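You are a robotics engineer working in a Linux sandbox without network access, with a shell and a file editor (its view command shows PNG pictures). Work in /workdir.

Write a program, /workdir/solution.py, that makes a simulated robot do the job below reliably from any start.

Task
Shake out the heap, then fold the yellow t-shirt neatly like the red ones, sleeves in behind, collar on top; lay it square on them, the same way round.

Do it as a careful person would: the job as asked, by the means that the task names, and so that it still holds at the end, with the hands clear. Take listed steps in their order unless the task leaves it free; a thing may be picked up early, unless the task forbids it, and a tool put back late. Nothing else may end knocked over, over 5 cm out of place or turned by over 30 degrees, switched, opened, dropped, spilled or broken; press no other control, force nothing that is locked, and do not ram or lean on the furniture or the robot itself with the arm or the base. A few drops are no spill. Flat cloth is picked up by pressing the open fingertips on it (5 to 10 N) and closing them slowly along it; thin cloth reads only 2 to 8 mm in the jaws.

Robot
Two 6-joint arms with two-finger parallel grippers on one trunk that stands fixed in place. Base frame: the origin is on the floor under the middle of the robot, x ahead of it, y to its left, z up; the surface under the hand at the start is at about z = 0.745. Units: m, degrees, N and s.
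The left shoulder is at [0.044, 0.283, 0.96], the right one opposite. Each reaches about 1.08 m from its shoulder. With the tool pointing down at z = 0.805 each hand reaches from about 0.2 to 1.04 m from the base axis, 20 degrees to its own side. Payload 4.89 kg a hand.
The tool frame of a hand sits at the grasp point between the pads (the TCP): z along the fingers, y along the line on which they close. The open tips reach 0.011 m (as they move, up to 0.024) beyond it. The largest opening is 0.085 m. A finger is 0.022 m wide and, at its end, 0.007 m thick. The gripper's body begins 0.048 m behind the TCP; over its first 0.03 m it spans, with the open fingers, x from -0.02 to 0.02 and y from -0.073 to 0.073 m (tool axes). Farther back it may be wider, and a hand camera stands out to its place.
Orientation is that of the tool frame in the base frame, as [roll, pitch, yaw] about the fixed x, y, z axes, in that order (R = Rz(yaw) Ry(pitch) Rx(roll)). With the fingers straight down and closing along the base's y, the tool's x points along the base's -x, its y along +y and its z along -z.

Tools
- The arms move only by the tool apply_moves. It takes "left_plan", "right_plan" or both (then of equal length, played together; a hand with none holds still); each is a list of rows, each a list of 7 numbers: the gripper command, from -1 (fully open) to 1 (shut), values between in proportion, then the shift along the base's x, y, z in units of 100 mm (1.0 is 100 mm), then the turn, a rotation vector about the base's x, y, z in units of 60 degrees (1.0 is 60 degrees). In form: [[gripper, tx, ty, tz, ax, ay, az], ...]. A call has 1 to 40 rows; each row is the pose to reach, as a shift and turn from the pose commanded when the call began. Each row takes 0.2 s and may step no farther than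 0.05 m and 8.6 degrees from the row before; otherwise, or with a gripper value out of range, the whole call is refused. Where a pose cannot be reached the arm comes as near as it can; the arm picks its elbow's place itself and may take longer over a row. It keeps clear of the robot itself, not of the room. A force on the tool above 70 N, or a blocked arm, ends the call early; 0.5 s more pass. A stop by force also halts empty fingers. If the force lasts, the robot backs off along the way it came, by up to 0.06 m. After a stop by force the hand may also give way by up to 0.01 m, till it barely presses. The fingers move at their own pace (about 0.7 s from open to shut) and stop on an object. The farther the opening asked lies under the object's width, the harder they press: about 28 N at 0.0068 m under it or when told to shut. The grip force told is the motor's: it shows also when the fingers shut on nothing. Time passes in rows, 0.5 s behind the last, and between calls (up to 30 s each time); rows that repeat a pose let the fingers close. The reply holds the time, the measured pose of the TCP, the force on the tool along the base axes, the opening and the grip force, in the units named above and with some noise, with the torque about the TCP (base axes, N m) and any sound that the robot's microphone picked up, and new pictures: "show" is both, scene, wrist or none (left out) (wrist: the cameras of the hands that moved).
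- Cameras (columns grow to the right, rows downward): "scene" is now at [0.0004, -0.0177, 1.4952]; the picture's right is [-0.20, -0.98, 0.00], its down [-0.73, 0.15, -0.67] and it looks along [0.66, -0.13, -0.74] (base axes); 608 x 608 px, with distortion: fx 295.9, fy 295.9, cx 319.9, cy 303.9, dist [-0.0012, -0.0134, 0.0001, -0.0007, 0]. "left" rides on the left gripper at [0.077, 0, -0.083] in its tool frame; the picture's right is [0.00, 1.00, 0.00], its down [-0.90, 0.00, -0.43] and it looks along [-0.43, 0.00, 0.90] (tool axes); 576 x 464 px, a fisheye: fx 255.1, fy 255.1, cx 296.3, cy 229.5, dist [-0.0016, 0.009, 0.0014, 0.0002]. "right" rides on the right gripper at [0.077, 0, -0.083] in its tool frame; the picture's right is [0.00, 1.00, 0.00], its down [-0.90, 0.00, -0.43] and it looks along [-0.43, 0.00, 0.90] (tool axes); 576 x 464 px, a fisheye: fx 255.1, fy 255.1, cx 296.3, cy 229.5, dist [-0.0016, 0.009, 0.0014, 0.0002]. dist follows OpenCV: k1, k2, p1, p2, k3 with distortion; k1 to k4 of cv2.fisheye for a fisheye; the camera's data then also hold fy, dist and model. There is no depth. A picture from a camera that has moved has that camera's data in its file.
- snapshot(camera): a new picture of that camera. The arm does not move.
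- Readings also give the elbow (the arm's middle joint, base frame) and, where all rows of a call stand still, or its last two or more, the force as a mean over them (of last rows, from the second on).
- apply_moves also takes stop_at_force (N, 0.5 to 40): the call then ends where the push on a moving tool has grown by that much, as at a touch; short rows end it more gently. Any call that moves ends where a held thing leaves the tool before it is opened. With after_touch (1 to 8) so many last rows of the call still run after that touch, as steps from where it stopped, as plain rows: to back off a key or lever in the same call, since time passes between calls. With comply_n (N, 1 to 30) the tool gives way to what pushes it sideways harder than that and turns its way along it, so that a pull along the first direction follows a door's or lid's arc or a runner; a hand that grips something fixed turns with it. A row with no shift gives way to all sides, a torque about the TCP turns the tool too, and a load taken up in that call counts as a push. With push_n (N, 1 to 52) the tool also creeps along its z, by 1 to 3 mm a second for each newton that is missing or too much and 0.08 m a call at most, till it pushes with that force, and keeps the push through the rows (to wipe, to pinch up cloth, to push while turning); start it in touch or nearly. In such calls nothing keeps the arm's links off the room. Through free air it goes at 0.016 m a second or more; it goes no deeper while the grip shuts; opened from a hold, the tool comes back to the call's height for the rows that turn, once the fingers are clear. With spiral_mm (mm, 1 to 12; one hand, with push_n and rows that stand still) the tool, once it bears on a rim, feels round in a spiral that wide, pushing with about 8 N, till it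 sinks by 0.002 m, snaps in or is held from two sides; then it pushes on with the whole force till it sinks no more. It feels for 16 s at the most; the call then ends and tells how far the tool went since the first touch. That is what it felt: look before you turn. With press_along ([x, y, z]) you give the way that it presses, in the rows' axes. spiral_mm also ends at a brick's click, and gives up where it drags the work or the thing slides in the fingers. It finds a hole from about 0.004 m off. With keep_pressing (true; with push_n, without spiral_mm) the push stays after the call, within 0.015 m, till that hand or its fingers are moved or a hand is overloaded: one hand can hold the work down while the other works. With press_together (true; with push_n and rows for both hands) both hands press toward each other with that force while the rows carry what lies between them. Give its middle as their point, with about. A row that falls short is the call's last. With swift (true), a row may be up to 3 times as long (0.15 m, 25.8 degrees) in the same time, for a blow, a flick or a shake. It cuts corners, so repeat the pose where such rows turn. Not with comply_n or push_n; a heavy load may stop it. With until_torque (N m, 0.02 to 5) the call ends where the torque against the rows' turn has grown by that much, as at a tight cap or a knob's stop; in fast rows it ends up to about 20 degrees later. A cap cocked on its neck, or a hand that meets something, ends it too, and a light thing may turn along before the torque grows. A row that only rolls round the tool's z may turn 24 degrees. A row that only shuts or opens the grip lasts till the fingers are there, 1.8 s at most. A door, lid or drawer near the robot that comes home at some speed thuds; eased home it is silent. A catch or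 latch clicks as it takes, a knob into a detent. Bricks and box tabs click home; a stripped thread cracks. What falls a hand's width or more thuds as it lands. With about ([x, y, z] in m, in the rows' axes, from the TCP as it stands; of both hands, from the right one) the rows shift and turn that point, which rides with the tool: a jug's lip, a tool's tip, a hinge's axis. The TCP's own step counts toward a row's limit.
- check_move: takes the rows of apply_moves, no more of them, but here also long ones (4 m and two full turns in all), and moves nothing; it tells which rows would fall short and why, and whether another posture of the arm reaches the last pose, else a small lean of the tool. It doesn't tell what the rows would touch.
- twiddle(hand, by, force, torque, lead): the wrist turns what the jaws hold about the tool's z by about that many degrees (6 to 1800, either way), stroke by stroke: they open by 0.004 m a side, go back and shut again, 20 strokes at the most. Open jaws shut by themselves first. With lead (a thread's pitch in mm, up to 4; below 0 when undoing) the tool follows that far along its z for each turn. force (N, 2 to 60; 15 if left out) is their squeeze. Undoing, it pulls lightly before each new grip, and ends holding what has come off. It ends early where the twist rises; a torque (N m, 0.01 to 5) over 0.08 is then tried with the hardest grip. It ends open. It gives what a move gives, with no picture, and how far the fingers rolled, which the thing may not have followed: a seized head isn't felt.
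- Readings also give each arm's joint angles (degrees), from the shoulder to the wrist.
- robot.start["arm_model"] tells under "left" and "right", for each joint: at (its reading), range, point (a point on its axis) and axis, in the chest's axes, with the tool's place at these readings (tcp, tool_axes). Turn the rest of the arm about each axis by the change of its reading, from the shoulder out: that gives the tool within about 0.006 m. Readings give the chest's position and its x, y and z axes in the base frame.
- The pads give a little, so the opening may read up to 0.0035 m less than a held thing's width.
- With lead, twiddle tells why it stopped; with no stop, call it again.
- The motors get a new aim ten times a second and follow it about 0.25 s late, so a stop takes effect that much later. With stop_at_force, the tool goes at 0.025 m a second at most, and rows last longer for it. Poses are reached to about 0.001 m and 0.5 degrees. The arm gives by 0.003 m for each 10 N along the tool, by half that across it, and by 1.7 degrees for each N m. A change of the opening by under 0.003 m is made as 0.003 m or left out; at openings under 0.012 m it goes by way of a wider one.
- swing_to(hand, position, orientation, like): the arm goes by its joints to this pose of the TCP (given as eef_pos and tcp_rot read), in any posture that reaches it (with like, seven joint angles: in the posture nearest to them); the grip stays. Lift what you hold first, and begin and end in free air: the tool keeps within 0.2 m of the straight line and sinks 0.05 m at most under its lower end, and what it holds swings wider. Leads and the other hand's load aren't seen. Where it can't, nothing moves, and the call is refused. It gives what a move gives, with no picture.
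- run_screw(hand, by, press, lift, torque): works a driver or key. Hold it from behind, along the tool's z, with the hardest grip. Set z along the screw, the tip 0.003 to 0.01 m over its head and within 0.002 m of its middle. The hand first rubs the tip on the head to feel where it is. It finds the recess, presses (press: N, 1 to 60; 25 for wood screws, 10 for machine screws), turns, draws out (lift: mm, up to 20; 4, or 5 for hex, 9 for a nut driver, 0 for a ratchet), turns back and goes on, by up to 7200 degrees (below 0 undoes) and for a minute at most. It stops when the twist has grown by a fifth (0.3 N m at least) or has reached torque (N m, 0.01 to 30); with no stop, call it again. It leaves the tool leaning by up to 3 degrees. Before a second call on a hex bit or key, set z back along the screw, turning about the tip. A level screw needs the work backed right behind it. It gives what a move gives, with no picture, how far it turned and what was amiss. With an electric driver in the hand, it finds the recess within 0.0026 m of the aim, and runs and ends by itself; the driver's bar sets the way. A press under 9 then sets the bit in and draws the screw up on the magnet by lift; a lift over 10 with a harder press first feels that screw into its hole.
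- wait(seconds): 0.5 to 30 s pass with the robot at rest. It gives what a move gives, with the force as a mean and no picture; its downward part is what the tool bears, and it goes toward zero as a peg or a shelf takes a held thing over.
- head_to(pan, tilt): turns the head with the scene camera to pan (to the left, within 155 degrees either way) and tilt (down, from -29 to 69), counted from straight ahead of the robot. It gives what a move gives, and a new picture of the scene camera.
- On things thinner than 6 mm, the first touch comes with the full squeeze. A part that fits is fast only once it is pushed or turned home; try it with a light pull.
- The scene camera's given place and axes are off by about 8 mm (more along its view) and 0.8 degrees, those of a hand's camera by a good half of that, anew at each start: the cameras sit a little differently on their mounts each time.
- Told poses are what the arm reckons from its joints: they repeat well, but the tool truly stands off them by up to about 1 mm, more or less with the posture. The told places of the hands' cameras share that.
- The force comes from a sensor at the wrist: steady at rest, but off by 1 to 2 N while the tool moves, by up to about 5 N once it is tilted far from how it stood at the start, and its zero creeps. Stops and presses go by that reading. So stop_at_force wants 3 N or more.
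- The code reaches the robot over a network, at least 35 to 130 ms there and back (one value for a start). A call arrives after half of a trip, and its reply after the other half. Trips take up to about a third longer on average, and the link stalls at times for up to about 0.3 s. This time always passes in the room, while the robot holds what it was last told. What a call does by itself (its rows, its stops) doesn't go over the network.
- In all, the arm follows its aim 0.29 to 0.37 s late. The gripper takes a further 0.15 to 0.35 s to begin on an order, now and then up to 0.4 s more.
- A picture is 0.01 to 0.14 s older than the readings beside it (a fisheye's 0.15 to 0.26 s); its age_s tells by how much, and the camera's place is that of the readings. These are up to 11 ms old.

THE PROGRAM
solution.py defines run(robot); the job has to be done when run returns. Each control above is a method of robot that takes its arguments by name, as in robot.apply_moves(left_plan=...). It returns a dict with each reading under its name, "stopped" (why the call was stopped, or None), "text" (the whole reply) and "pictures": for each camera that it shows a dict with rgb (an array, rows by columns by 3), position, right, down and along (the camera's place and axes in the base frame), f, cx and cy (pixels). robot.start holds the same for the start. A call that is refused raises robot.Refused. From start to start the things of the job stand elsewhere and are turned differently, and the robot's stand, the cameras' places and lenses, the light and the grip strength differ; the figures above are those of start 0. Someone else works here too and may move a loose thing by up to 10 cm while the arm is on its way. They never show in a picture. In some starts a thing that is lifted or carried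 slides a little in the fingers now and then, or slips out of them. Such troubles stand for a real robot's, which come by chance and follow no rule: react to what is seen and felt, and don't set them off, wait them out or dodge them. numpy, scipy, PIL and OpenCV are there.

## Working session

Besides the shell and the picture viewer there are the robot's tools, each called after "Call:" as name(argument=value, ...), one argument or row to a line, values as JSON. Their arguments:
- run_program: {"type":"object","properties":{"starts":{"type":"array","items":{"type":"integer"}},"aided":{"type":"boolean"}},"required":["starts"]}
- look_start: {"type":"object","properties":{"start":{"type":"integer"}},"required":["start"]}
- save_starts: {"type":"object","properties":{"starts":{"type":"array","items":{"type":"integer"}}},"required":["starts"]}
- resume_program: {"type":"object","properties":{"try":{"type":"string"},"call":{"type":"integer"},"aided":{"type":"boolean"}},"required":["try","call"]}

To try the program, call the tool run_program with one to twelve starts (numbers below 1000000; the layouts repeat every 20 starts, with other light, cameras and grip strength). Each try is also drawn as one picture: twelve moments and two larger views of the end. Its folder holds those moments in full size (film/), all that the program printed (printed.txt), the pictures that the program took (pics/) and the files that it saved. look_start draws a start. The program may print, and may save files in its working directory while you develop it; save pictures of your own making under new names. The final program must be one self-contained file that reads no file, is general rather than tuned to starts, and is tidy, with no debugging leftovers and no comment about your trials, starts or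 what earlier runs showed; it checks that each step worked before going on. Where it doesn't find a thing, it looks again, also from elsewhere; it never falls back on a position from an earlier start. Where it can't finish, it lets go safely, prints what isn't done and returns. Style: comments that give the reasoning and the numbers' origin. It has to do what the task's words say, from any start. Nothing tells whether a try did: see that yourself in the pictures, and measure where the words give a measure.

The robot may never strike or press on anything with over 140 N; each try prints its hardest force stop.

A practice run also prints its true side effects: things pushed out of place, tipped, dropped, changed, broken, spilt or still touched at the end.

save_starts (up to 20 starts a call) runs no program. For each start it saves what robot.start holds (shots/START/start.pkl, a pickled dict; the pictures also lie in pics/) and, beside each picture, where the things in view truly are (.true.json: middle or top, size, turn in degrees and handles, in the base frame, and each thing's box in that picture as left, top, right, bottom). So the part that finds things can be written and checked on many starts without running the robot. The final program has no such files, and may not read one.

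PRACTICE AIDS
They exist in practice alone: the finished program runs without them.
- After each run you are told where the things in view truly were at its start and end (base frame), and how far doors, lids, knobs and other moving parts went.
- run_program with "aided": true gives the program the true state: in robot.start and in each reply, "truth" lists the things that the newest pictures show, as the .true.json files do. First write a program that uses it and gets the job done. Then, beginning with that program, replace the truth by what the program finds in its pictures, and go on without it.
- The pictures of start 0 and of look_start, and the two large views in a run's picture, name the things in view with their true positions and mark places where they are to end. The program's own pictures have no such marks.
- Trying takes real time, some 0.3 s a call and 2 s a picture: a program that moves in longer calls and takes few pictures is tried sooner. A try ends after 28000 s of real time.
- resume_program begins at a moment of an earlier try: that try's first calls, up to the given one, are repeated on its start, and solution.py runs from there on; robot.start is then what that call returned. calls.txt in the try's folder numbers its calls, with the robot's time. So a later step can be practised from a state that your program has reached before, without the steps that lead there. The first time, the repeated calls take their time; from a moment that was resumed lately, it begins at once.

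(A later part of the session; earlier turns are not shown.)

Call:
run_program(
  starts=[25,27,26,20,31,33,34,39,22,24,36,35],
  aided=true,
)

```text
start 25: the program ran to its end; ended at 102 s after 45 calls; force stops 0; side effects: none; picture: runs/008_start25/film.png
truly, at the start (base frame, m): yellow t-shirt middle [0.602, 0.034, 0.777], its own corners (two of the hem, then the upper outer ends) [[0.575, 0.089, 0.746], [0.627, 0.044, 0.746], [0.605, -0.072, 0.748], [0.57, 0.003, 0.746]], the middle of its top edge [0.571, 0.016, 0.804], 18% lying open; folded red t-shirt middle [0.551, -0.432, 0.776], turned -72.0 degrees; folded red t-shirt middle [0.56, -0.419, 0.755], turned -74.0 degrees; switch base leaflet middle [0.929, 0.412, 1.213], turned -90.0 degrees
truly, at the end (base frame, m): yellow t-shirt middle [0.588, -0.052, 0.752], its own corners (two of the hem, then the upper outer ends) [[0.783, 0.109, 0.747], [0.574, 0.107, 0.747], [0.299, -0.035, 0.755], [0.789, -0.213, 0.753]], the middle of its top edge [0.506, -0.233, 0.747], 71% lying open; switch base leaflet middle [0.929, 0.412, 1.213], turned -90.0 degrees
truly, parts that move: white mailer left inner wall turns from 90 (shut) to 0 (open) degrees: 0 at the start, 0 to 0 on the way, 0 at the end; white mailer left front ear turns from 90 (shut) to 0 (open) degrees: -0 at the start, -0 to -0 on the way, -0 at the end; white mailer left wall top turns from 90 (shut) to 0 (open) degrees: 0 at the start, 0 to 0 on the way, 0 at the end; white mailer left outer wall turns from 90 (shut) to 0 (open) degrees: -0 at the start, -0 to -0 on the way, -0 at the end; white mailer front wall turns from 90 (shut) to 0 (open) degrees: 0 at the start, 0 to 0 on the way, 0 at the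 end; white mailer left back ear turns from 90 (shut) to 0 (open) degrees: 0 at the start, 0 to 0 on the way, 0 at the end; white mailer back wall turns from 90 (shut) to 0 (open) degrees: -0 at the start, -0 to -0 on the way, -0 at the end; white mailer lid turns from 90 (shut) to 0 (open) degrees: -0 at the start, -0 to -0 on the way, -0 at the end
setback: no hem

start 27: the program ran to its end; ended at 78 s after 33 calls; force stops 0; side effects: none; picture: runs/008_start27/film.png
truly, at the start (base frame, m): yellow t-shirt middle [0.665, 0.096, 0.777], its own corners (two of the hem, then the upper outer ends) [[0.64, 0.151, 0.746], [0.691, 0.105, 0.746], [0.665, -0.011, 0.749], [0.632, 0.065, 0.746]], the middle of its top edge [0.634, 0.078, 0.804], 18% lying open; folded red t-shirt middle [0.611, -0.389, 0.776], turned -60.0 degrees; folded red t-shirt middle [0.617, -0.381, 0.755], turned -63.0 degrees
truly, at the end (base frame, m): yellow t-shirt middle [0.513, -0.01, 0.752], its own corners (two of the hem, then the upper outer ends) [[0.433, 0.264, 0.712], [0.627, 0.013, 0.753], [0.433, -0.251, 0.746], [0.717, 0.119, 0.746]], the middle of its top edge [0.613, -0.149, 0.747], 55% lying open; switch base leaflet middle [0.979, 0.462, 1.213], turned -90.0 degrees
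setback: no hem

start 26: the program ran to its end; ended at 81 s after 33 calls; force stops 0; side effects: none; picture: runs/008_start26/film.png
truly, at the start (base frame, m): yellow t-shirt middle [0.724, 0.041, 0.777], its own corners (two of the hem, then the upper outer ends) [[0.718, 0.102, 0.746], [0.751, 0.041, 0.746], [0.688, -0.059, 0.748], [0.682, 0.023, 0.746]], the middle of its top edge [0.688, 0.035, 0.804], 18% lying open; folded red t-shirt middle [0.67, -0.473, 0.776], turned -77.0 degrees
truly, at the end (base frame, m): yellow t-shirt middle [0.562, -0.062, 0.753], its own corners (two of the hem, then the upper outer ends) [[0.501, 0.204, 0.73], [0.663, -0.027, 0.759], [0.48, -0.293, 0.754], [0.782, 0.064, 0.746]], the middle of its top edge [0.668, -0.202, 0.747], 59% lying open; green shorts middle [1.051, 0.014, 0.776], its own corners (two of the hem, then the upper outer ends) [[1.088, -0.017, 0.746], [1.125, 0.08, 0.747], [0.934, 0.08, 0.747], [1.009, -0.039, 0.747]], the middle of its top edge [0.95, -0.072, 0.746], 22% lying open
setback: the cloth is not where it was

start 20: the program ran to its end; ended at 78 s after 33 calls; force stops 0; side effects: none; picture: runs/008_start20/film.png
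truly, at the start (base frame, m): yellow t-shirt middle [0.667, -0.001, 0.777], its own corners (two of the hem, then the upper outer ends) [[0.635, 0.05, 0.746], [0.692, 0.011, 0.746], [0.681, -0.107, 0.748], [0.639, -0.036, 0.746]], the middle of its top edge [0.639, -0.023, 0.804], 18% lying open; folded red t-shirt middle [0.543, -0.503, 0.776], turned -98.0 degrees; folded red t-shirt middle [0.553, -0.507, 0.755], turned -100.0 degrees
truly, at the end (base frame, m): yellow t-shirt middle [0.53, -0.1, 0.753], its own corners (two of the hem, then the upper outer ends) [[0.449, 0.172, 0.707], [0.641, -0.07, 0.754], [0.456, -0.349, 0.757], [0.731, 0.036, 0.748]], the middle of its top edge [0.634, -0.235, 0.747], 56% lying open; switch base leaflet middle [0.979, 0.362, 1.213], turned -90.0 degrees
truly, parts that move: white mailer left inner wall turns from 90 (shut) to 0 (open) degrees: 0 at the start, 0 to 0 on the way, 0 at the end
setback: no hem

start 31: the program ran to its end; ended at 87 s after 34 calls; force stops 0; side effects: none; picture: runs/008_start31/film.png
truly, at the start (base frame, m): yellow t-shirt middle [0.69, 0.034, 0.777], its own corners (two of the hem, then the upper outer ends) [[0.649, 0.079, 0.746], [0.712, 0.05, 0.746], [0.722, -0.068, 0.749], [0.668, -0.006, 0.746]], the middle of its top edge [0.665, 0.008, 0.804], 18% lying open; folded red t-shirt middle [0.59, -0.472, 0.776], turned -81.0 degrees
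truly, at the end (base frame, m): yellow t-shirt middle [0.556, -0.062, 0.752], its own corners (two of the hem, then the upper outer ends) [[0.453, 0.214, 0.731], [0.659, -0.031, 0.751], [0.482, -0.299, 0.755], [0.763, 0.061, 0.753]], the middle of its top edge [0.654, -0.201, 0.747], 57% lying open; green shorts middle [1.051, 0.014, 0.776], its own corners (two of the hem, then the upper outer ends) [[1.088, -0.017, 0.746], [1.125, 0.08, 0.747], [0.934, 0.08, 0.747], [1.009, -0.039, 0.747]], the middle of its top edge [0.95, -0.072, 0.746], 22% lying open
setback: the cloth is not where it was

start 33: the program ran to its end; ended at 77 s after 32 calls; force stops 0; side effects: none; picture: runs/008_start33/film.png
truly, at the start (base frame, m): yellow t-shirt middle [0.551, -0.036, 0.777], its own corners (two of the hem, then the upper outer ends) [[0.513, 0.012, 0.746], [0.574, -0.021, 0.746], [0.576, -0.14, 0.748], [0.526, -0.074, 0.746]], the middle of its top edge [0.524, -0.06, 0.804], 18% lying open; switch base leaflet middle [0.879, 0.362, 1.213], turned -90.0 degrees
truly, at the end (base frame, m): yellow t-shirt middle [0.417, -0.108, 0.753], its own corners (two of the hem, then the upper outer ends) [[0.338, 0.173, 0.741], [0.524, -0.094, 0.757], [0.343, -0.343, 0.75], [0.619, 0.023, 0.75]], the middle of its top edge [0.513, -0.243, 0.747], 54% lying open; switch base leaflet middle [0.879, 0.362, 1.213], turned -90.0 degrees
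setback: no hem

start 34: the program ran to its end; ended at 111 s after 43 calls; force stops 0; side effects: none; picture: runs/008_start34/film.png
truly, at the start (base frame, m): yellow t-shirt middle [0.683, 0.228, 0.777], its own corners (two of the hem, then the upper outer ends) [[0.662, 0.285, 0.746], [0.709, 0.234, 0.746], [0.674, 0.121, 0.748], [0.647, 0.2, 0.746]], the middle of its top edge [0.65, 0.213, 0.804], 18% lying open; folded red t-shirt middle [0.619, -0.375, 0.776], turned -70.0 degrees; folded red t-shirt middle [0.628, -0.363, 0.755], turned -73.0 degrees; switch base leaflet middle [0.979, 0.562, 1.213], turned -90.0 degrees
truly, at the end (base frame, m): yellow t-shirt middle [0.661, 0.114, 0.753], its own corners (two of the hem, then the upper outer ends) [[0.811, 0.23, 0.749], [0.629, 0.183, 0.765], [0.379, 0.184, 0.758], [0.83, -0.061, 0.755]], the middle of its top edge [0.554, -0.033, 0.747], 60% lying open
truly, parts that move: white mailer left inner wall turns from 90 (shut) to 0 (open) degrees: 0 at the start, 0 to 0 on the way, 0 at the end; white mailer left front ear turns from 90 (shut) to 0 (open) degrees: -0 at the start, -0 to -0 on the way, -0 at the end; white mailer left wall top turns from 90 (shut) to 0 (open) degrees: 0 at the start, 0 to 0 on the way, 0 at the end; white mailer left outer wall turns from 90 (shut) to 0 (open) degrees: -0 at the start, -0 to -0 on the way, -0 at the end; white mailer front wall turns from 90 (shut) to 0 (open) degrees: 0 at the start, 0 to 0 on the way, 0 at the end; white mailer left back ear turns from 90 (shut) to 0 (open) degrees: 0 at the start, 0 to 0 on the way, 0 at the end; white mailer back wall turns from 90 (shut) to 0 (open) degrees: -0 at the start, -0 to -0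 on the way, -0 at the end; white mailer lid turns from 90 (shut) to 0 (open) degrees: -0 at the start, -0 to -0 on the way, -0 at the end
setback: no hem

start 39: the program ran to its end; ended at 64 s after 28 calls; force stops 0; side effects: child tee is still touched; picture: runs/008_start39/film.png
truly, at the start (base frame, m): yellow t-shirt middle [0.741, 0.004, 0.777], its own corners (two of the hem, then the upper outer ends) [[0.726, 0.063, 0.746], [0.768, 0.008, 0.746], [0.721, -0.101, 0.749], [0.703, -0.02, 0.746]], the middle of its top edge [0.706, -0.008, 0.804], 18% lying open; switch base leaflet middle [1.079, 0.362, 1.213], turned -90.0 degrees; folded red t-shirt middle [0.693, -0.485, 0.776], turned -77.0 degrees; folded red t-shirt middle [0.704, -0.472, 0.755], turned -80.0 degrees
truly, at the end (base frame, m): yellow t-shirt middle [0.784, -0.11, 1.054], its own corners (two of the hem, then the upper outer ends) [[0.814, 0.151, 1.168], [0.8, -0.093, 0.947], [0.799, -0.342, 1.156], [0.781, 0.022, 0.834]], the middle of its top edge [0.785, -0.235, 0.942], 12% lying open; switch base leaflet middle [1.079, 0.362, 1.213], turned -90.0 degrees; folded red t-shirt middle [0.693, -0.485, 0.776], turned -77.0 degrees
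setback: an arm fell short of its pose

start 22: the program ran to its end; ended at 77 s after 33 calls; force stops 0; side effects: none; picture: runs/008_start22/film.png
truly, at the start (base frame, m): yellow t-shirt middle [0.743, -0.103, 0.777], its own corners (two of the hem, then the upper outer ends) [[0.712, -0.05, 0.746], [0.768, -0.091, 0.746], [0.753, -0.209, 0.749], [0.713, -0.137, 0.746]], the middle of its top edge [0.713, -0.123, 0.804], 18% lying open; folded red t-shirt middle [0.665, -0.529, 0.776], turned -116.0 degrees; folded red t-shirt middle [0.675, -0.525, 0.755], turned -118.0 degrees
truly, at the end (base frame, m): yellow t-shirt middle [0.567, -0.16, 0.753], its own corners (two of the hem, then the upper outer ends) [[0.463, 0.115, 0.739], [0.66, -0.131, 0.758], [0.491, -0.395, 0.748], [0.774, -0.034, 0.748]], the middle of its top edge [0.664, -0.297, 0.747], 57% lying open
setback: no hem

start 24: the program ran to its end; ended at 85 s after 34 calls; force stops 0; side effects: none; picture: runs/008_start24/film.png
truly, at the start (base frame, m): yellow t-shirt middle [0.601, -0.05, 0.777], its own corners (two of the hem, then the upper outer ends) [[0.591, 0.01, 0.746], [0.628, -0.048, 0.746], [0.574, -0.153, 0.748], [0.561, -0.072, 0.746]], the middle of its top edge [0.566, -0.059, 0.804], 18% lying open; switch base leaflet middle [0.879, 0.362, 1.213], turned -90.0 degrees
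truly, at the end (base frame, m): yellow t-shirt middle [0.412, -0.123, 0.753], its own corners (two of the hem, then the upper outer ends) [[0.313, 0.157, 0.745], [0.527, -0.104, 0.755], [0.33, -0.363, 0.746], [0.62, 0.007, 0.752]], the middle of its top edge [0.518, -0.259, 0.747], 58% lying open
setback: no hem

start 36: the program ran to its end; ended at 48 s after 20 calls; force stops 0; side effects: child tee is still touched; picture: runs/008_start36/film.png
truly, at the start (base frame, m): yellow t-shirt middle [0.75, 0.051, 0.777], its own corners (two of the hem, then the upper outer ends) [[0.695, 0.077, 0.746], [0.764, 0.075, 0.746], [0.819, -0.03, 0.749], [0.745, 0.006, 0.746]], the middle of its top edge [0.738, 0.018, 0.804], 18% lying open; switch base leaflet middle [0.648, 0.524, 1.213], turned -45.0 degrees
truly, at the end (base frame, m): yellow t-shirt middle [0.788, -0.018, 1.032], its own corners (two of the hem, then the upper outer ends) [[0.693, 0.097, 0.798], [0.914, -0.148, 0.822], [0.956, -0.194, 1.114], [0.584, 0.191, 1.14]], the middle of its top edge [0.753, -0.024, 1.05], 14% lying open; switch base leaflet middle [0.648, 0.524, 1.213], turned -45.0 degrees; folded red t-shirt middle [0.968, -0.348, 0.776], turned -26.0 degrees; folded red t-shirt middle [0.965, -0.333, 0.755], turned -28.0 degrees
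truly, parts that move: white mailer left wall top turns from 90 (shut) to 0 (open) degrees: 0 at the start, 0 to 0 on the way, 0 at the end; white mailer left inner wall turns from 90 (shut) to 0 (open) degrees: 0 at the start, 0 to 0 on the way, 0 at the end
setback: an arm fell short of its pose

start 35: the program ran to its end; ended at 21 s after 9 calls; force stops 0; side effects: child tee is still touched; picture: runs/008_start35/film.png
truly, at the start (base frame, m): yellow t-shirt middle [0.744, -0.054, 0.777], its own corners (two of the hem, then the upper outer ends) [[0.708, -0.004, 0.746], [0.767, -0.041, 0.746], [0.763, -0.159, 0.749], [0.717, -0.091, 0.746]], the middle of its top edge [0.716, -0.077, 0.804], 18% lying open
truly, at the end (base frame, m): yellow t-shirt middle [0.731, -0.059, 1.097], its own corners (two of the hem, then the upper outer ends) [[0.756, -0.07, 0.856], [0.704, -0.084, 1.028], [0.743, -0.092, 1.326], [0.693, -0.026, 0.877]], the middle of its top edge [0.71, -0.114, 1.13], 9% lying open; switch base leaflet middle [1.079, 0.312, 1.213], turned -90.0 degrees
setback: an arm fell short of its pose
```

```bash
cd /workdir; cat mont.py; cat runs/008_start27/log.txt | cut -c1-260; ls runs/008_start27 runs/008_start27/pics
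```

```text
import sys, glob, cv2, numpy as np
def mont(ims, cols, out, size=None, labels=None):
    T=[]
    if size is None: size=(max(i.shape[1] for i in ims), max(i.shape[0] for i in ims))
    for k,im in enumerate(ims):
        s=min(size[0]/im.shape[1], size[1]/im.shape[0])
        im=cv2.resize(im,None,fx=s,fy=s,interpolation=cv2.INTER_AREA if s<1 else cv2.INTER_CUBIC)
        t=np.zeros((size[1],size[0],3),np.uint8); t[:im.shape[0],:im.shape[1]]=im[:size[1],:size[0]]
        if labels: cv2.putText(t,labels[k],(3,16),0,0.5,(0,0,0),3); cv2.putText(t,labels[k],(3,16),0,0.5,(255,255,255),1)
        T.append(t)
    while len(T)%cols: T.append(np.zeros_like(T[0]))
    cv2.imwrite(out,np.vstack([np.hstack(T[i:i+cols]) for i in range(0,len(T),cols)]),[cv2.IMWRITE_JPEG_QUALITY,88])
if __name__=='__main__':
    cols=int(sys.argv[1]); w=int(sys.argv[2]); fs=sys.argv[3:]
    ims=[cv2.imread(f) for f in fs]
    h=int(w*max(i.shape[0]/i.shape[1] for i in ims))
    mont(ims,cols,'v/a.jpg',(w,h),[f.replace('runs/','').replace('start','s').replace('/pics','')[:-4] for f in fs])
table [0.349, 0.219] 0.5 313.34872
   mv t=3.2 r=5 5 ('l', [0.5487, 0.3204, 1.1], [0.0, 0.0], [0.0, 0.2, -0.6], 0.0852) ('r', [0.6452, -0.002, 1.14], [0.0, 0.0], [-0.7, 0.1, -0.8], 0.0852)  
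TRUTH heap open 0.18 top 0.837 [[0.64, 0.151, 0.746], [0.691, 0.105, 0.746], [0.665, -0.011, 0.749], [0.632, 0.065, 0.746]] [0.634, 0.078, 0.804] box [[0.564, 0.114, 0.765], [0.687, -0.028, 0.75], [0.789, 0.086, 0.755], [0.613, 0.18, 0.789]]
   mv t=6.5 r=8 12 ('r', [0.6857, -0.0125, 0.8454], [0.0, 0.0], [-0.3, 0.1, -0.3], 0.05)  
  aim [0.001, 0.01]
   mv t=8.1 r=13 4 ('r', [0.6862, -0.0027, 0.7708], [0.0, 0.0], [-0.1, 0.4, 0.5], 0.0503)  
   mv t=8.9 r=20 1 ('r', [0.6862, -0.0027, 0.7697], [0.0, 0.0], [-0.1, 0.5, 1.4], 0.0503)  
   mv t=9.8 r=27 1 ('r', [0.6864, -0.0026, 0.7692], [0.0, 0.0], [-0.2, 0.2, 3.7], 0.0503)  
   mv t=15.5 r=88 1 ('r', [0.6871, -0.0019, 0.7724], [0.0, 0.0], [-2.4, 1.1, 9.5], 0.0071)  
   mv t=19.0 r=121 14 ('r', [0.6003, 0.0612, 1.3395], [14.0, 14.0], [-0.3, -0.7, -1.7], 0.0068)  
   mv t=23.4 r=151 11 ('r', [0.6011, 0.061, 1.3396], [14.0, 14.0], [-0.1, -0.9, -1.3], 0.0068)  
   mv t=26.5 r=173 12 ('r', [0.6031, -0.2195, 1.0498], [0.0, 0.0], [-0.5, 0.2, -1.0], 0.0068)  
   mv t=29.6 r=191 12 ('l', [0.5996, 0.1713, 0.9499], [0.0, 0.0], [-0.2, -0.2, 0.1], 0.0503)  
TRUTH dangle open 0.19 top 1.046 [[0.624, 0.027, 0.747], [0.58, -0.102, 0.758], [0.605, -0.23, 1.015], [0.548, 0.076, 0.752]] [0.571, -0.18, 0.798] box [[0.588, -0.235, 1.019], [0.611, -0.24, 1.04], [0.633, 0.05, 0.764], [0.548, 0.076, 0.752]]
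   mv t=31.2 r=201 4 ('l', [0.5575, 0.0647, 0.8434], [0.0, 0.0], [-0.6, -0.3, 0.0], 0.0452)  
  aim [-0.0, -0.001]
   mv t=32.7 r=209 4 ('l', [0.5574, 0.0638, 0.7693], [0.0, 0.0], [-0.2, -0.4, 0.2], 0.0452)  
   mv t=33.5 r=214 1 ('l', [0.5576, 0.0637, 0.7667], [0.0, 0.0], [-0.1, 0.2, 0.6], 0.0452)  
   mv t=34.4 r=219 1 ('l', [0.5576, 0.0637, 0.7665], [0.0, 0.0], [-1.3, 0.6, 5.1], 0.0456)  
   mv t=37.3 r=238 1 ('l', [0.5573, 0.0635, 0.769], [0.0, 0.0], [-3.7, 1.2, 13.0], 0.0036)  
   mv t=40.1 r=260 10 ('l', [0.6495, 0.2311, 1.1252], [0.0, 0.0], [0.2, -0.4, -0.8], 0.0036) ('r', [0.6533, -0.2288, 1.1247], [0.0, 0.0], [-0.9, 0.8, -0.6], 0.0068)  
   mv t=42.3 r=274 1 ('l', [0.6485, 0.2614, 1.1246], [0.0, 0.0], [0.1, -2.6, 0.2], 0.0036) ('r', [0.6538, -0.2592, 1.1252], [0.0, 0.0], [0.0, 2.6, -1.1], 0.0068) stopped in row 1 (right hand): the force on the tool changed by as much as was asked; the commande
   mv t=43.2 r=279 1 ('l', [0.6487, 0.2569, 1.1254], [0.0, 0.0], [-0.2, -1.5, 0.0], 0.0036) ('r', [0.6534, -0.2546, 1.1252], [0.0, 0.0], [0.0, 1.5, -0.5], 0.0068)  
gap 0.511
   mv t=46.1 r=303 11 ('l', [0.6491, 0.2568, 1.1252], [0.0, 0.0], [0.1, -1.6, -1.0], 0.0036) ('r', [0.6535, -0.2543, 1.1249], [0.0, 0.0], [-0.2, 1.9, -0.8], 0.0068)  
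   mv t=49.4 r=329 13 ('l', [0.4592, 0.2559, 0.8004], [0.0, 0.0], [0.3, -1.2, -0.3], 0.0036) ('r', [0.4633, -0.2554, 0.8294], [0.0, 0.0], [-0.3, 1.2, -0.5], 0.0068)  
   mv t=50.7 r=338 1 ('l', [0.4592, 0.256, 0.8004], [0.0, 0.0], [0.0, -0.1, 0.0], 0.0296)  
   mv t=54.2 r=360 14 ('l', [0.6004, 0.1017, 1.0507], [0.0, 0.0], [-0.1, -0.2, -0.2], 0.0852)  
TRUTH sleeve open 0.66 top 0.826 [[0.741, 0.128, 0.747], [0.742, -0.215, 0.751], [0.464, -0.266, 0.794], [0.436, 0.235, 0.743]] [0.493, -0.029, 0.747] box [[0.422, 0.24, 0.75], [0.458, -0.275, 0.814], [0.742, -0.215, 0.751], [0.741, 0.128, 0.747]]
   mv t=56.1 r=372 6 ('l', [0.7277, 0.1059, 0.8437], [0.0, 0.0], [0.1, -0.8, 0.2], 0.0452)  
  aim [0.002, -0.001]
   mv t=57.7 r=382 4 ('l', [0.7296, 0.1051, 0.7697], [0.0, 0.0], [-0.3, 0.1, 0.3], 0.0452)  
   mv t=58.6 r=387 1 ('l', [0.7297, 0.1049, 0.7689], [0.0, 0.0], [-0.8, 0.1, 4.8], 0.0456)  
   mv t=60.9 r=404 1 ('l', [0.7302, 0.1047, 0.7713], [0.0, 0.0], [0.6, -1.0, 7.6], 0.0048)  
   mv t=63.8 r=426 11 ('l', [0.6505, 0.202, 1.1654], [0.0, 0.0], [-0.1, -0.1, -0.5], 0.0044) ('r', [0.6524, -0.1992, 1.1646], [0.0, 0.0], [-0.3, 0.3, -1.6], 0.0068)  
   mv t=66.1 r=439 1 ('l', [0.6492, 0.2419, 1.1655], [0.0, 0.0], [0.3, -0.7, -0.5], 0.0044) ('r', [0.6532, -0.2382, 1.1646], [0.0, 0.0], [-0.2, 1.3, -0.6], 0.0068)  
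gap 0.48
   mv t=69.0 r=467 11 ('l', [0.6497, 0.2421, 1.1653], [0.0, 0.0], [0.5, -0.9, -0.6], 0.0044) ('r', [0.6525, -0.2385, 1.1646], [0.0, 0.0], [-0.4, 1.2, -0.7], 0.0068)  
   mv t=72.5 r=495 14 ('l', [0.4594, 0.2402, 0.8003], [0.0, 0.0], [0.2, -0.7, -0.1], 0.0044) ('r', [0.4628, -0.2404, 0.8296], [0.0, 0.0], [0.2, 0.4, -1.3], 0.0068)  
   mv t=74.0 r=504 1 ('l', [0.4595, 0.2402, 0.8003], [0.0, 0.0], [0.0, -0.1, -0.3], 0.0304) ('r', [0.4627, -0.2404, 0.8296], [0.0, 0.0], [0.1, -0.1, -0.3], 0.0296)  
   mv t=77.5 r=517 14 ('l', [0.5494, 0.3218, 1.1003], [0.0, 0.0], [-0.2, 0.2, -0.4], 0.0852) ('r', [0.6015, -0.0292, 1.1396], [0.0, 0.0], [0.2, -0.2, -0.5], 0.0852)  
TRUTH hem open 0.55 top 0.783 [[0.433, 0.264, 0.712], [0.627, 0.013, 0.753], [0.433, -0.251, 0.746], [0.717, 0.119, 0.746]] [0.613, -0.149, 0.747] box [[0.423, 0.265, 0.716], [0.424, -0.253, 0.752], [0.586, -0.201, 0.747], [0.715, 0.13, 0.747]]
SETBACK no hem
runs/008_start27:
calls.txt
d01_heap.png
d02_aim.png
d03_dangle.png
d04_aim.png
d05_sleeve.png
d06_aim.png
d07_hem.png
film
film.png
log.txt
pics
printed.txt
solution.py

runs/008_start27/pics:
000_left.json
000_left.png
000_right.json
000_right.png
000_scene.json
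000_scene.png
001_left.json
001_left.png
001_right.json
001_right.png
002_right.json
002_right.png
007_right.json
007_right.png
013_left.json
013_left.png
015_left.json
015_left.png
019_left.json
019_left.png
029_left.json
029_left.png
030_left.json
030_left.png
034_left.json
034_left.png
043_left.json
043_left.png
043_right.json
043_right.png
044_scene.json
044_scene.png
```

View /workdir/runs/008_start27/film.png

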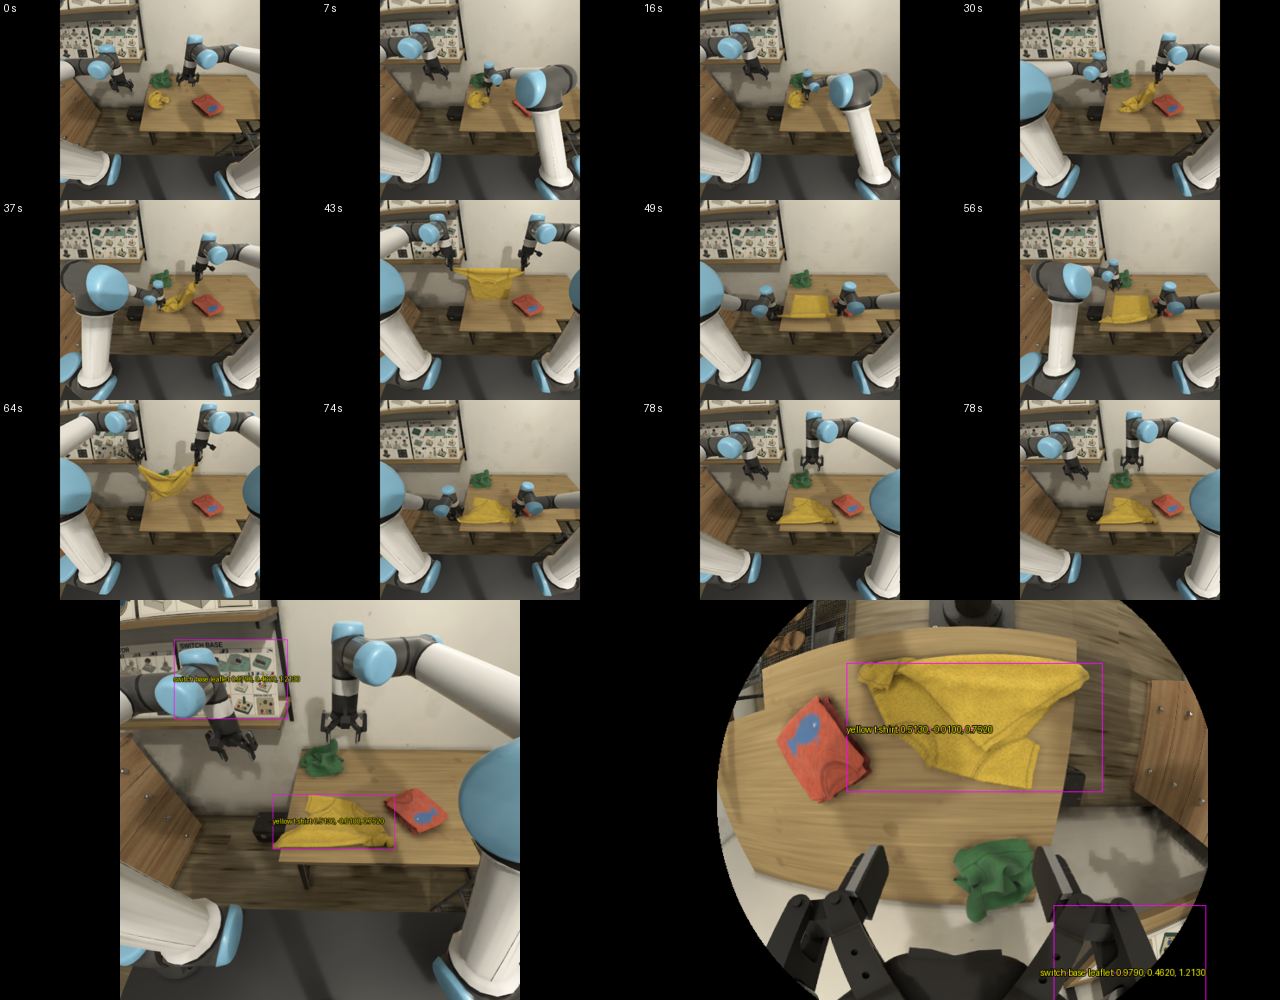

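```bash
cd /workdir && python3 mont.py 6 260 runs/008_start*/d03_dangle.png runs/008_start*/d05_sleeve.png; grep -H "TRUTH dangle\|^gap" runs/008_start*/log.txt | cut -c1-200 | sed 's/runs.008_//; s/log.txt//'
```

```text
start20/:TRUTH dangle open 0.21 top 1.045 [[0.618, -0.034, 0.747], [0.584, -0.163, 0.776], [0.614, -0.312, 1.03], [0.611, 0.007, 0.755]] [0.548, -0.244, 0.801] box [[0.541, -0.289, 0.8
start20/:gap 0.523
start20/:gap 0.48
start22/:TRUTH dangle open 0.2 top 1.049 [[0.68, -0.105, 0.747], [0.625, -0.241, 0.747], [0.644, -0.361, 1.025], [0.598, -0.06, 0.748]] [0.602, -0.314, 0.798] box [[0.602, -0.049, 0.75
start22/:gap 0.516
start22/:gap 0.48
start24/:TRUTH dangle open 0.2 top 1.047 [[0.462, -0.066, 0.748], [0.48, -0.192, 0.772], [0.491, -0.331, 1.018], [0.507, -0.024, 0.762]] [0.444, -0.262, 0.806] box [[0.431, -0.308, 0.8
start24/:gap 0.51
start24/:gap 0.48
start25/:TRUTH dangle open 0.2 top 1.049 [[0.531, 0.006, 0.747], [0.52, -0.124, 0.761], [0.554, -0.257, 1.025], [0.523, 0.052, 0.752]] [0.503, -0.199, 0.802] box [[0.5, -0.246, 0.84], 
start25/:gap 0.502
start25/:gap 0.48
start26/:TRUTH dangle open 0.21 top 1.048 [[0.625, 0.019, 0.747], [0.603, -0.118, 0.765], [0.639, -0.266, 1.027], [0.612, 0.047, 0.753]] [0.586, -0.207, 0.805] box [[0.573, -0.249, 0.8
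start26/:gap 0.54
start26/:gap 0.48
start27/:TRUTH dangle open 0.19 top 1.046 [[0.624, 0.027, 0.747], [0.58, -0.102, 0.758], [0.605, -0.23, 1.015], [0.548, 0.076, 0.752]] [0.571, -0.18, 0.798] box [[0.588, -0.235, 1.019]
start27/:gap 0.511
start27/:gap 0.48
start31/:TRUTH dangle open 0.2 top 1.046 [[0.657, -0.006, 0.747], [0.598, -0.152, 0.746], [0.631, -0.267, 1.033], [0.574, 0.022, 0.747]] [0.589, -0.221, 0.798] box [[0.559, 0.018, 0.75
start31/:gap 0.505
start31/:gap 0.48
start33/:TRUTH dangle open 0.19 top 1.046 [[0.51, -0.069, 0.747], [0.496, -0.18, 0.766], [0.504, -0.318, 1.027], [0.452, -0.023, 0.752]] [0.482, -0.269, 0.807] box [[0.433, -0.035, 0.7
start33/:gap 0.493
start33/:gap 0.48
start34/:TRUTH dangle open 0.18 top 1.048 [[0.556, 0.123, 0.747], [0.602, 0.037, 0.773], [0.592, -0.112, 1.025], [0.578, 0.179, 0.748]] [0.555, -0.059, 0.802] box [[0.557, 0.174, 0.758
start34/:gap 0.498
start34/:gap 0.48
start36/:TRUTH dangle open 0.19 top 1.046 [[0.657, -0.055, 0.747], [0.756, -0.129, 0.777], [0.864, -0.236, 1.021], [0.642, 0.005, 0.76]] [0.798, -0.208, 0.799] box [[0.824, -0.248, 0.8
start36/:gap 0.501
start39/:TRUTH dangle open 0.19 top 1.045 [[0.696, -0.054, 0.747], [0.67, -0.178, 0.765], [0.704, -0.322, 1.021], [0.723, -0.005, 0.762]] [0.656, -0.248, 0.8] box [[0.641, -0.292, 0.84
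start39/:gap 0.504
start39/:gap 0.48
```

View /workdir/v/a.jpg

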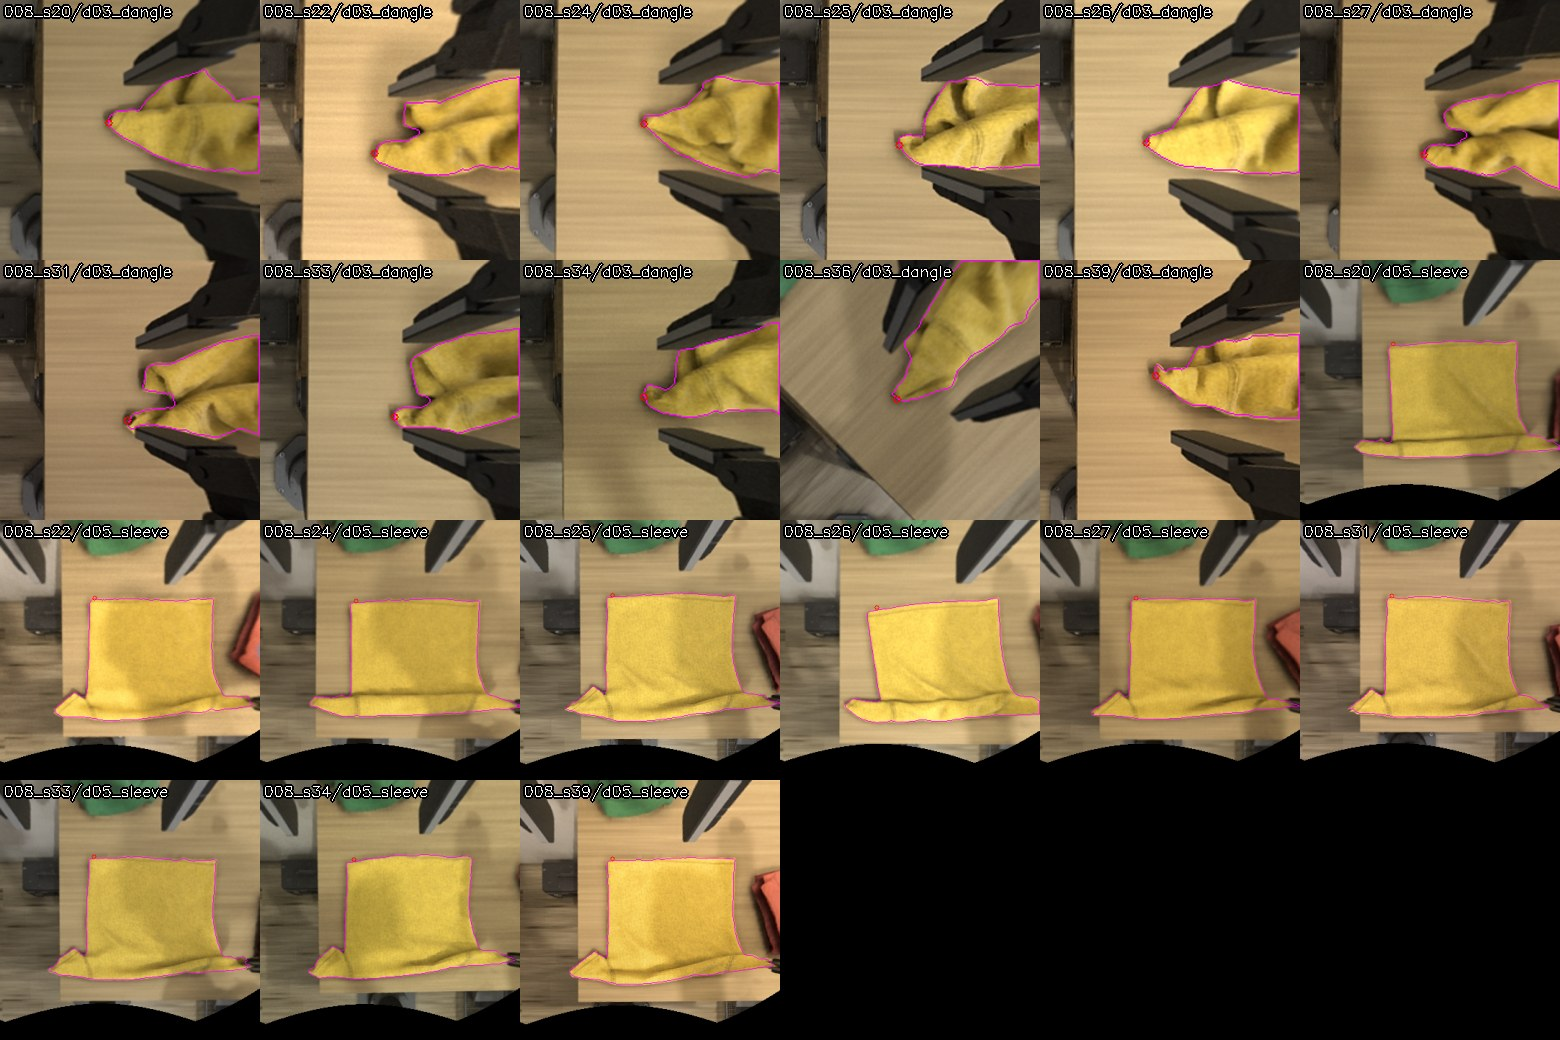

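```bash
cd /workdir && for s in 35 36 39; do tail -n 22 runs/008_start$s/log.txt | grep -v "^TRUTH" | tail -n 16| cut -c1-700; echo; done; grep -h "strain" runs/008_start*/log.txt | cut -c1-300 | head -20
```

```text
left_joint angles: [10.8, 18.6, 0.0, 74.5, 93.0, 90.1, 11.3]
left_elbow: [0.1921, 0.388, 1.3628]
right_eef_pos: [0.7356, -0.0877, 1.3516]
right_tcp_rot: [-163.3, 11.3, -78.2]
right_wrist_force: [1.1, -1.2, -1.7]
right_torque: [0.11, 0.19, 0.08]
right_gripper_width: 0.006
right_gripper_force: 10.2
right_joint angles: [12.5, 43.2, 0.0, 1.3, 61.6, 79.3, -86.1]
right_elbow: [0.3431, -0.3499, 1.2699]
right hand out of reach, approached as far as the arm can: row 1 (row 1: joint 3 at its end (1 is at the shoulder); short by 0.009 m and 0.0 degrees)
right joints allow a turn about the tool's z of: [260.0, -90.0]
chest position: [0.0002, 0.0, 0.9601]
chest axes: [[1.0, 0.0, -0.0001], [0.0, 1.0, 0.0], [0.0001, 0.0, 1.0]]
head pan, tilt: [-15.7, 34.4]
SETBACK an arm fell short of its pose

left_elbow: [0.1419, 0.3962, 1.376]
right_eef_pos: [0.9433, -0.19, 1.14]
right_tcp_rot: [-163.8, -12.6, -52.3]
right_wrist_force: [-1.2, 0.5, -1.2]
right_torque: [0.04, -0.05, 0.04]
right_gripper_width: 0.0063
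right_gripper_force: 10.0
right_joint angles: [6.7, 60.5, 0.0, 4.9, 85.7, 92.1, -123.2]
right_elbow: [0.427, -0.37, 1.169]
right hand out of reach, approached as far as the arm can: row 1 (row 1: joint 3 at its end (1 is at the shoulder); short by 0.013 m and 0.0 degrees)
left joints allow a turn about the tool's z of: [140.0, -200.0]
right joints allow a turn about the tool's z of: [290.0, -50.0]
chest position: [-0.0001, -0.0002, 0.9601]
chest axes: [[1.0, 0.0001, -0.0001], [-0.0001, 1.0, 0.0], [0.0001, 0.0, 1.0]]
head pan, tilt: [8.3, 35.8]
SETBACK an arm fell short of its pose

left_elbow: [0.3989, 0.346, 1.205]
left hand out of reach, approached as far as the arm can: row 1 (row 1: joint 3 at its end (1 is at the shoulder); short by 0.004 m and 0.0 degrees)
right_eef_pos: [0.799, -0.3398, 1.1851]
right_tcp_rot: [179.8, -0.5, -97.0]
right_wrist_force: [0.2, 1.0, -0.5]
right_torque: [0.0, -0.02, 0.01]
right_gripper_width: 0.0052
right_gripper_force: 41.3
right_joint angles: [-4.0, 38.4, 0.0, 31.6, 69.8, 90.5, -87.1]
right_elbow: [0.3239, -0.432, 1.293]
left joints allow a turn about the tool's z of: [210.0, -130.0]
right joints allow a turn about the tool's z of: [260.0, -80.0]
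chest position: [-0.0, -0.0, 0.9598]
chest axes: [[1.0, 0.0, 0.0], [0.0, 1.0, 0.0], [0.0, 0.0, 1.0]]
head pan, tilt: [-3.7, 46.8]
SETBACK an arm fell short of its pose
```

```bash
cd /workdir && for s in 35 36 39; do grep "^   mv\|strain" runs/008_start$s/log.txt | tail -n 3| cut -c1-300; grep "joint angles" runs/008_start$s/log.txt; echo; done; tail -n 3 runs/008_start39/calls.txt | cut -c1-900
```

```text
   mv t=15.8 r=84 1 ('r', [0.7761, -0.1504, 0.772], [0.0, 0.0], [0.5, 0.8, 9.5], 0.0064)  
   mv t=19.5 r=130 14 ('r', [0.7026, -0.0879, 1.3395], [14.0, 14.0], [0.9, -1.5, -1.9], 0.006)  
   mv t=20.9 r=140 11 ('r', [0.7356, -0.0877, 1.3516], [14.0, 14.0], [1.1, -1.2, -1.7], 0.006)  SHORT
left_joint angles: [10.8, 18.6, 0.0, 74.5, 93.0, 90.1, 11.3]
right_joint angles: [12.5, 43.2, 0.0, 1.3, 61.6, 79.3, -86.1]

   mv t=45.2 r=304 1 ('l', [0.56, 0.1404, 1.1249], [-0.0, 0.0], [2.6, -2.1, -0.7], 0.004) ('r', [0.9207, -0.2214, 1.125], [20.0, 0.0], [-2.2, 1.8, -0.7], 0.0063) stopped in row 1 (left hand): the force on the tool changed by as much as was asked; the commanded pose now lies on the row's line, as far
   mv t=46.2 r=311 1 ('l', [0.5628, 0.1364, 1.1249], [-0.0, 0.0], [0.4, -1.2, -0.7], 0.004) ('r', [0.9167, -0.2181, 1.1249], [20.0, 0.0], [-0.8, 0.6, -0.9], 0.0063)  
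   mv t=47.5 r=319 11 ('l', [0.5978, 0.1718, 1.145], [-0.0, 0.0], [0.7, -1.3, -0.8], 0.004) ('r', [0.9433, -0.19, 1.14], [20.0, 0.0], [-1.2, 0.5, -1.2], 0.0063)  SHORT
left_joint angles: [11.7, 11.6, 0.0, 76.8, 88.3, 89.9, -33.4]
right_joint angles: [6.7, 60.5, 0.0, 4.9, 85.7, 92.1, -123.2]

   mv t=59.6 r=465 11 ('l', [0.7446, 0.1003, 1.1634], [0.0, 0.0], [0.2, -1.0, 0.5], 0.0041) ('r', [0.7497, -0.2999, 1.1646], [0.0, 0.0], [0.1, 0.0, -0.6], 0.0052)  
   mv t=62.0 r=482 1 ('l', [0.7448, 0.1397, 1.1642], [0.0, 0.0], [1.0, -1.1, -0.2], 0.0041) ('r', [0.7496, -0.3399, 1.1648], [0.0, 0.0], [-0.1, 1.2, -0.4], 0.0052)  
   mv t=64.2 r=497 11 ('l', [0.7918, 0.1407, 1.1828], [0.0, 0.0], [0.3, -1.1, 0.0], 0.0041) ('r', [0.799, -0.3398, 1.1851], [-0.0, -0.0], [0.2, 1.0, -0.5], 0.0052)  SHORT
left_joint angles: [11.1, 54.7, 0.0, 1.2, 55.9, 90.1, 38.2]
right_joint angles: [-4.0, 38.4, 0.0, 31.6, 69.8, 90.5, -87.1]

26 62.0 s apply_moves
27 64.2 s apply_moves
28 64.3 s snapshot
```

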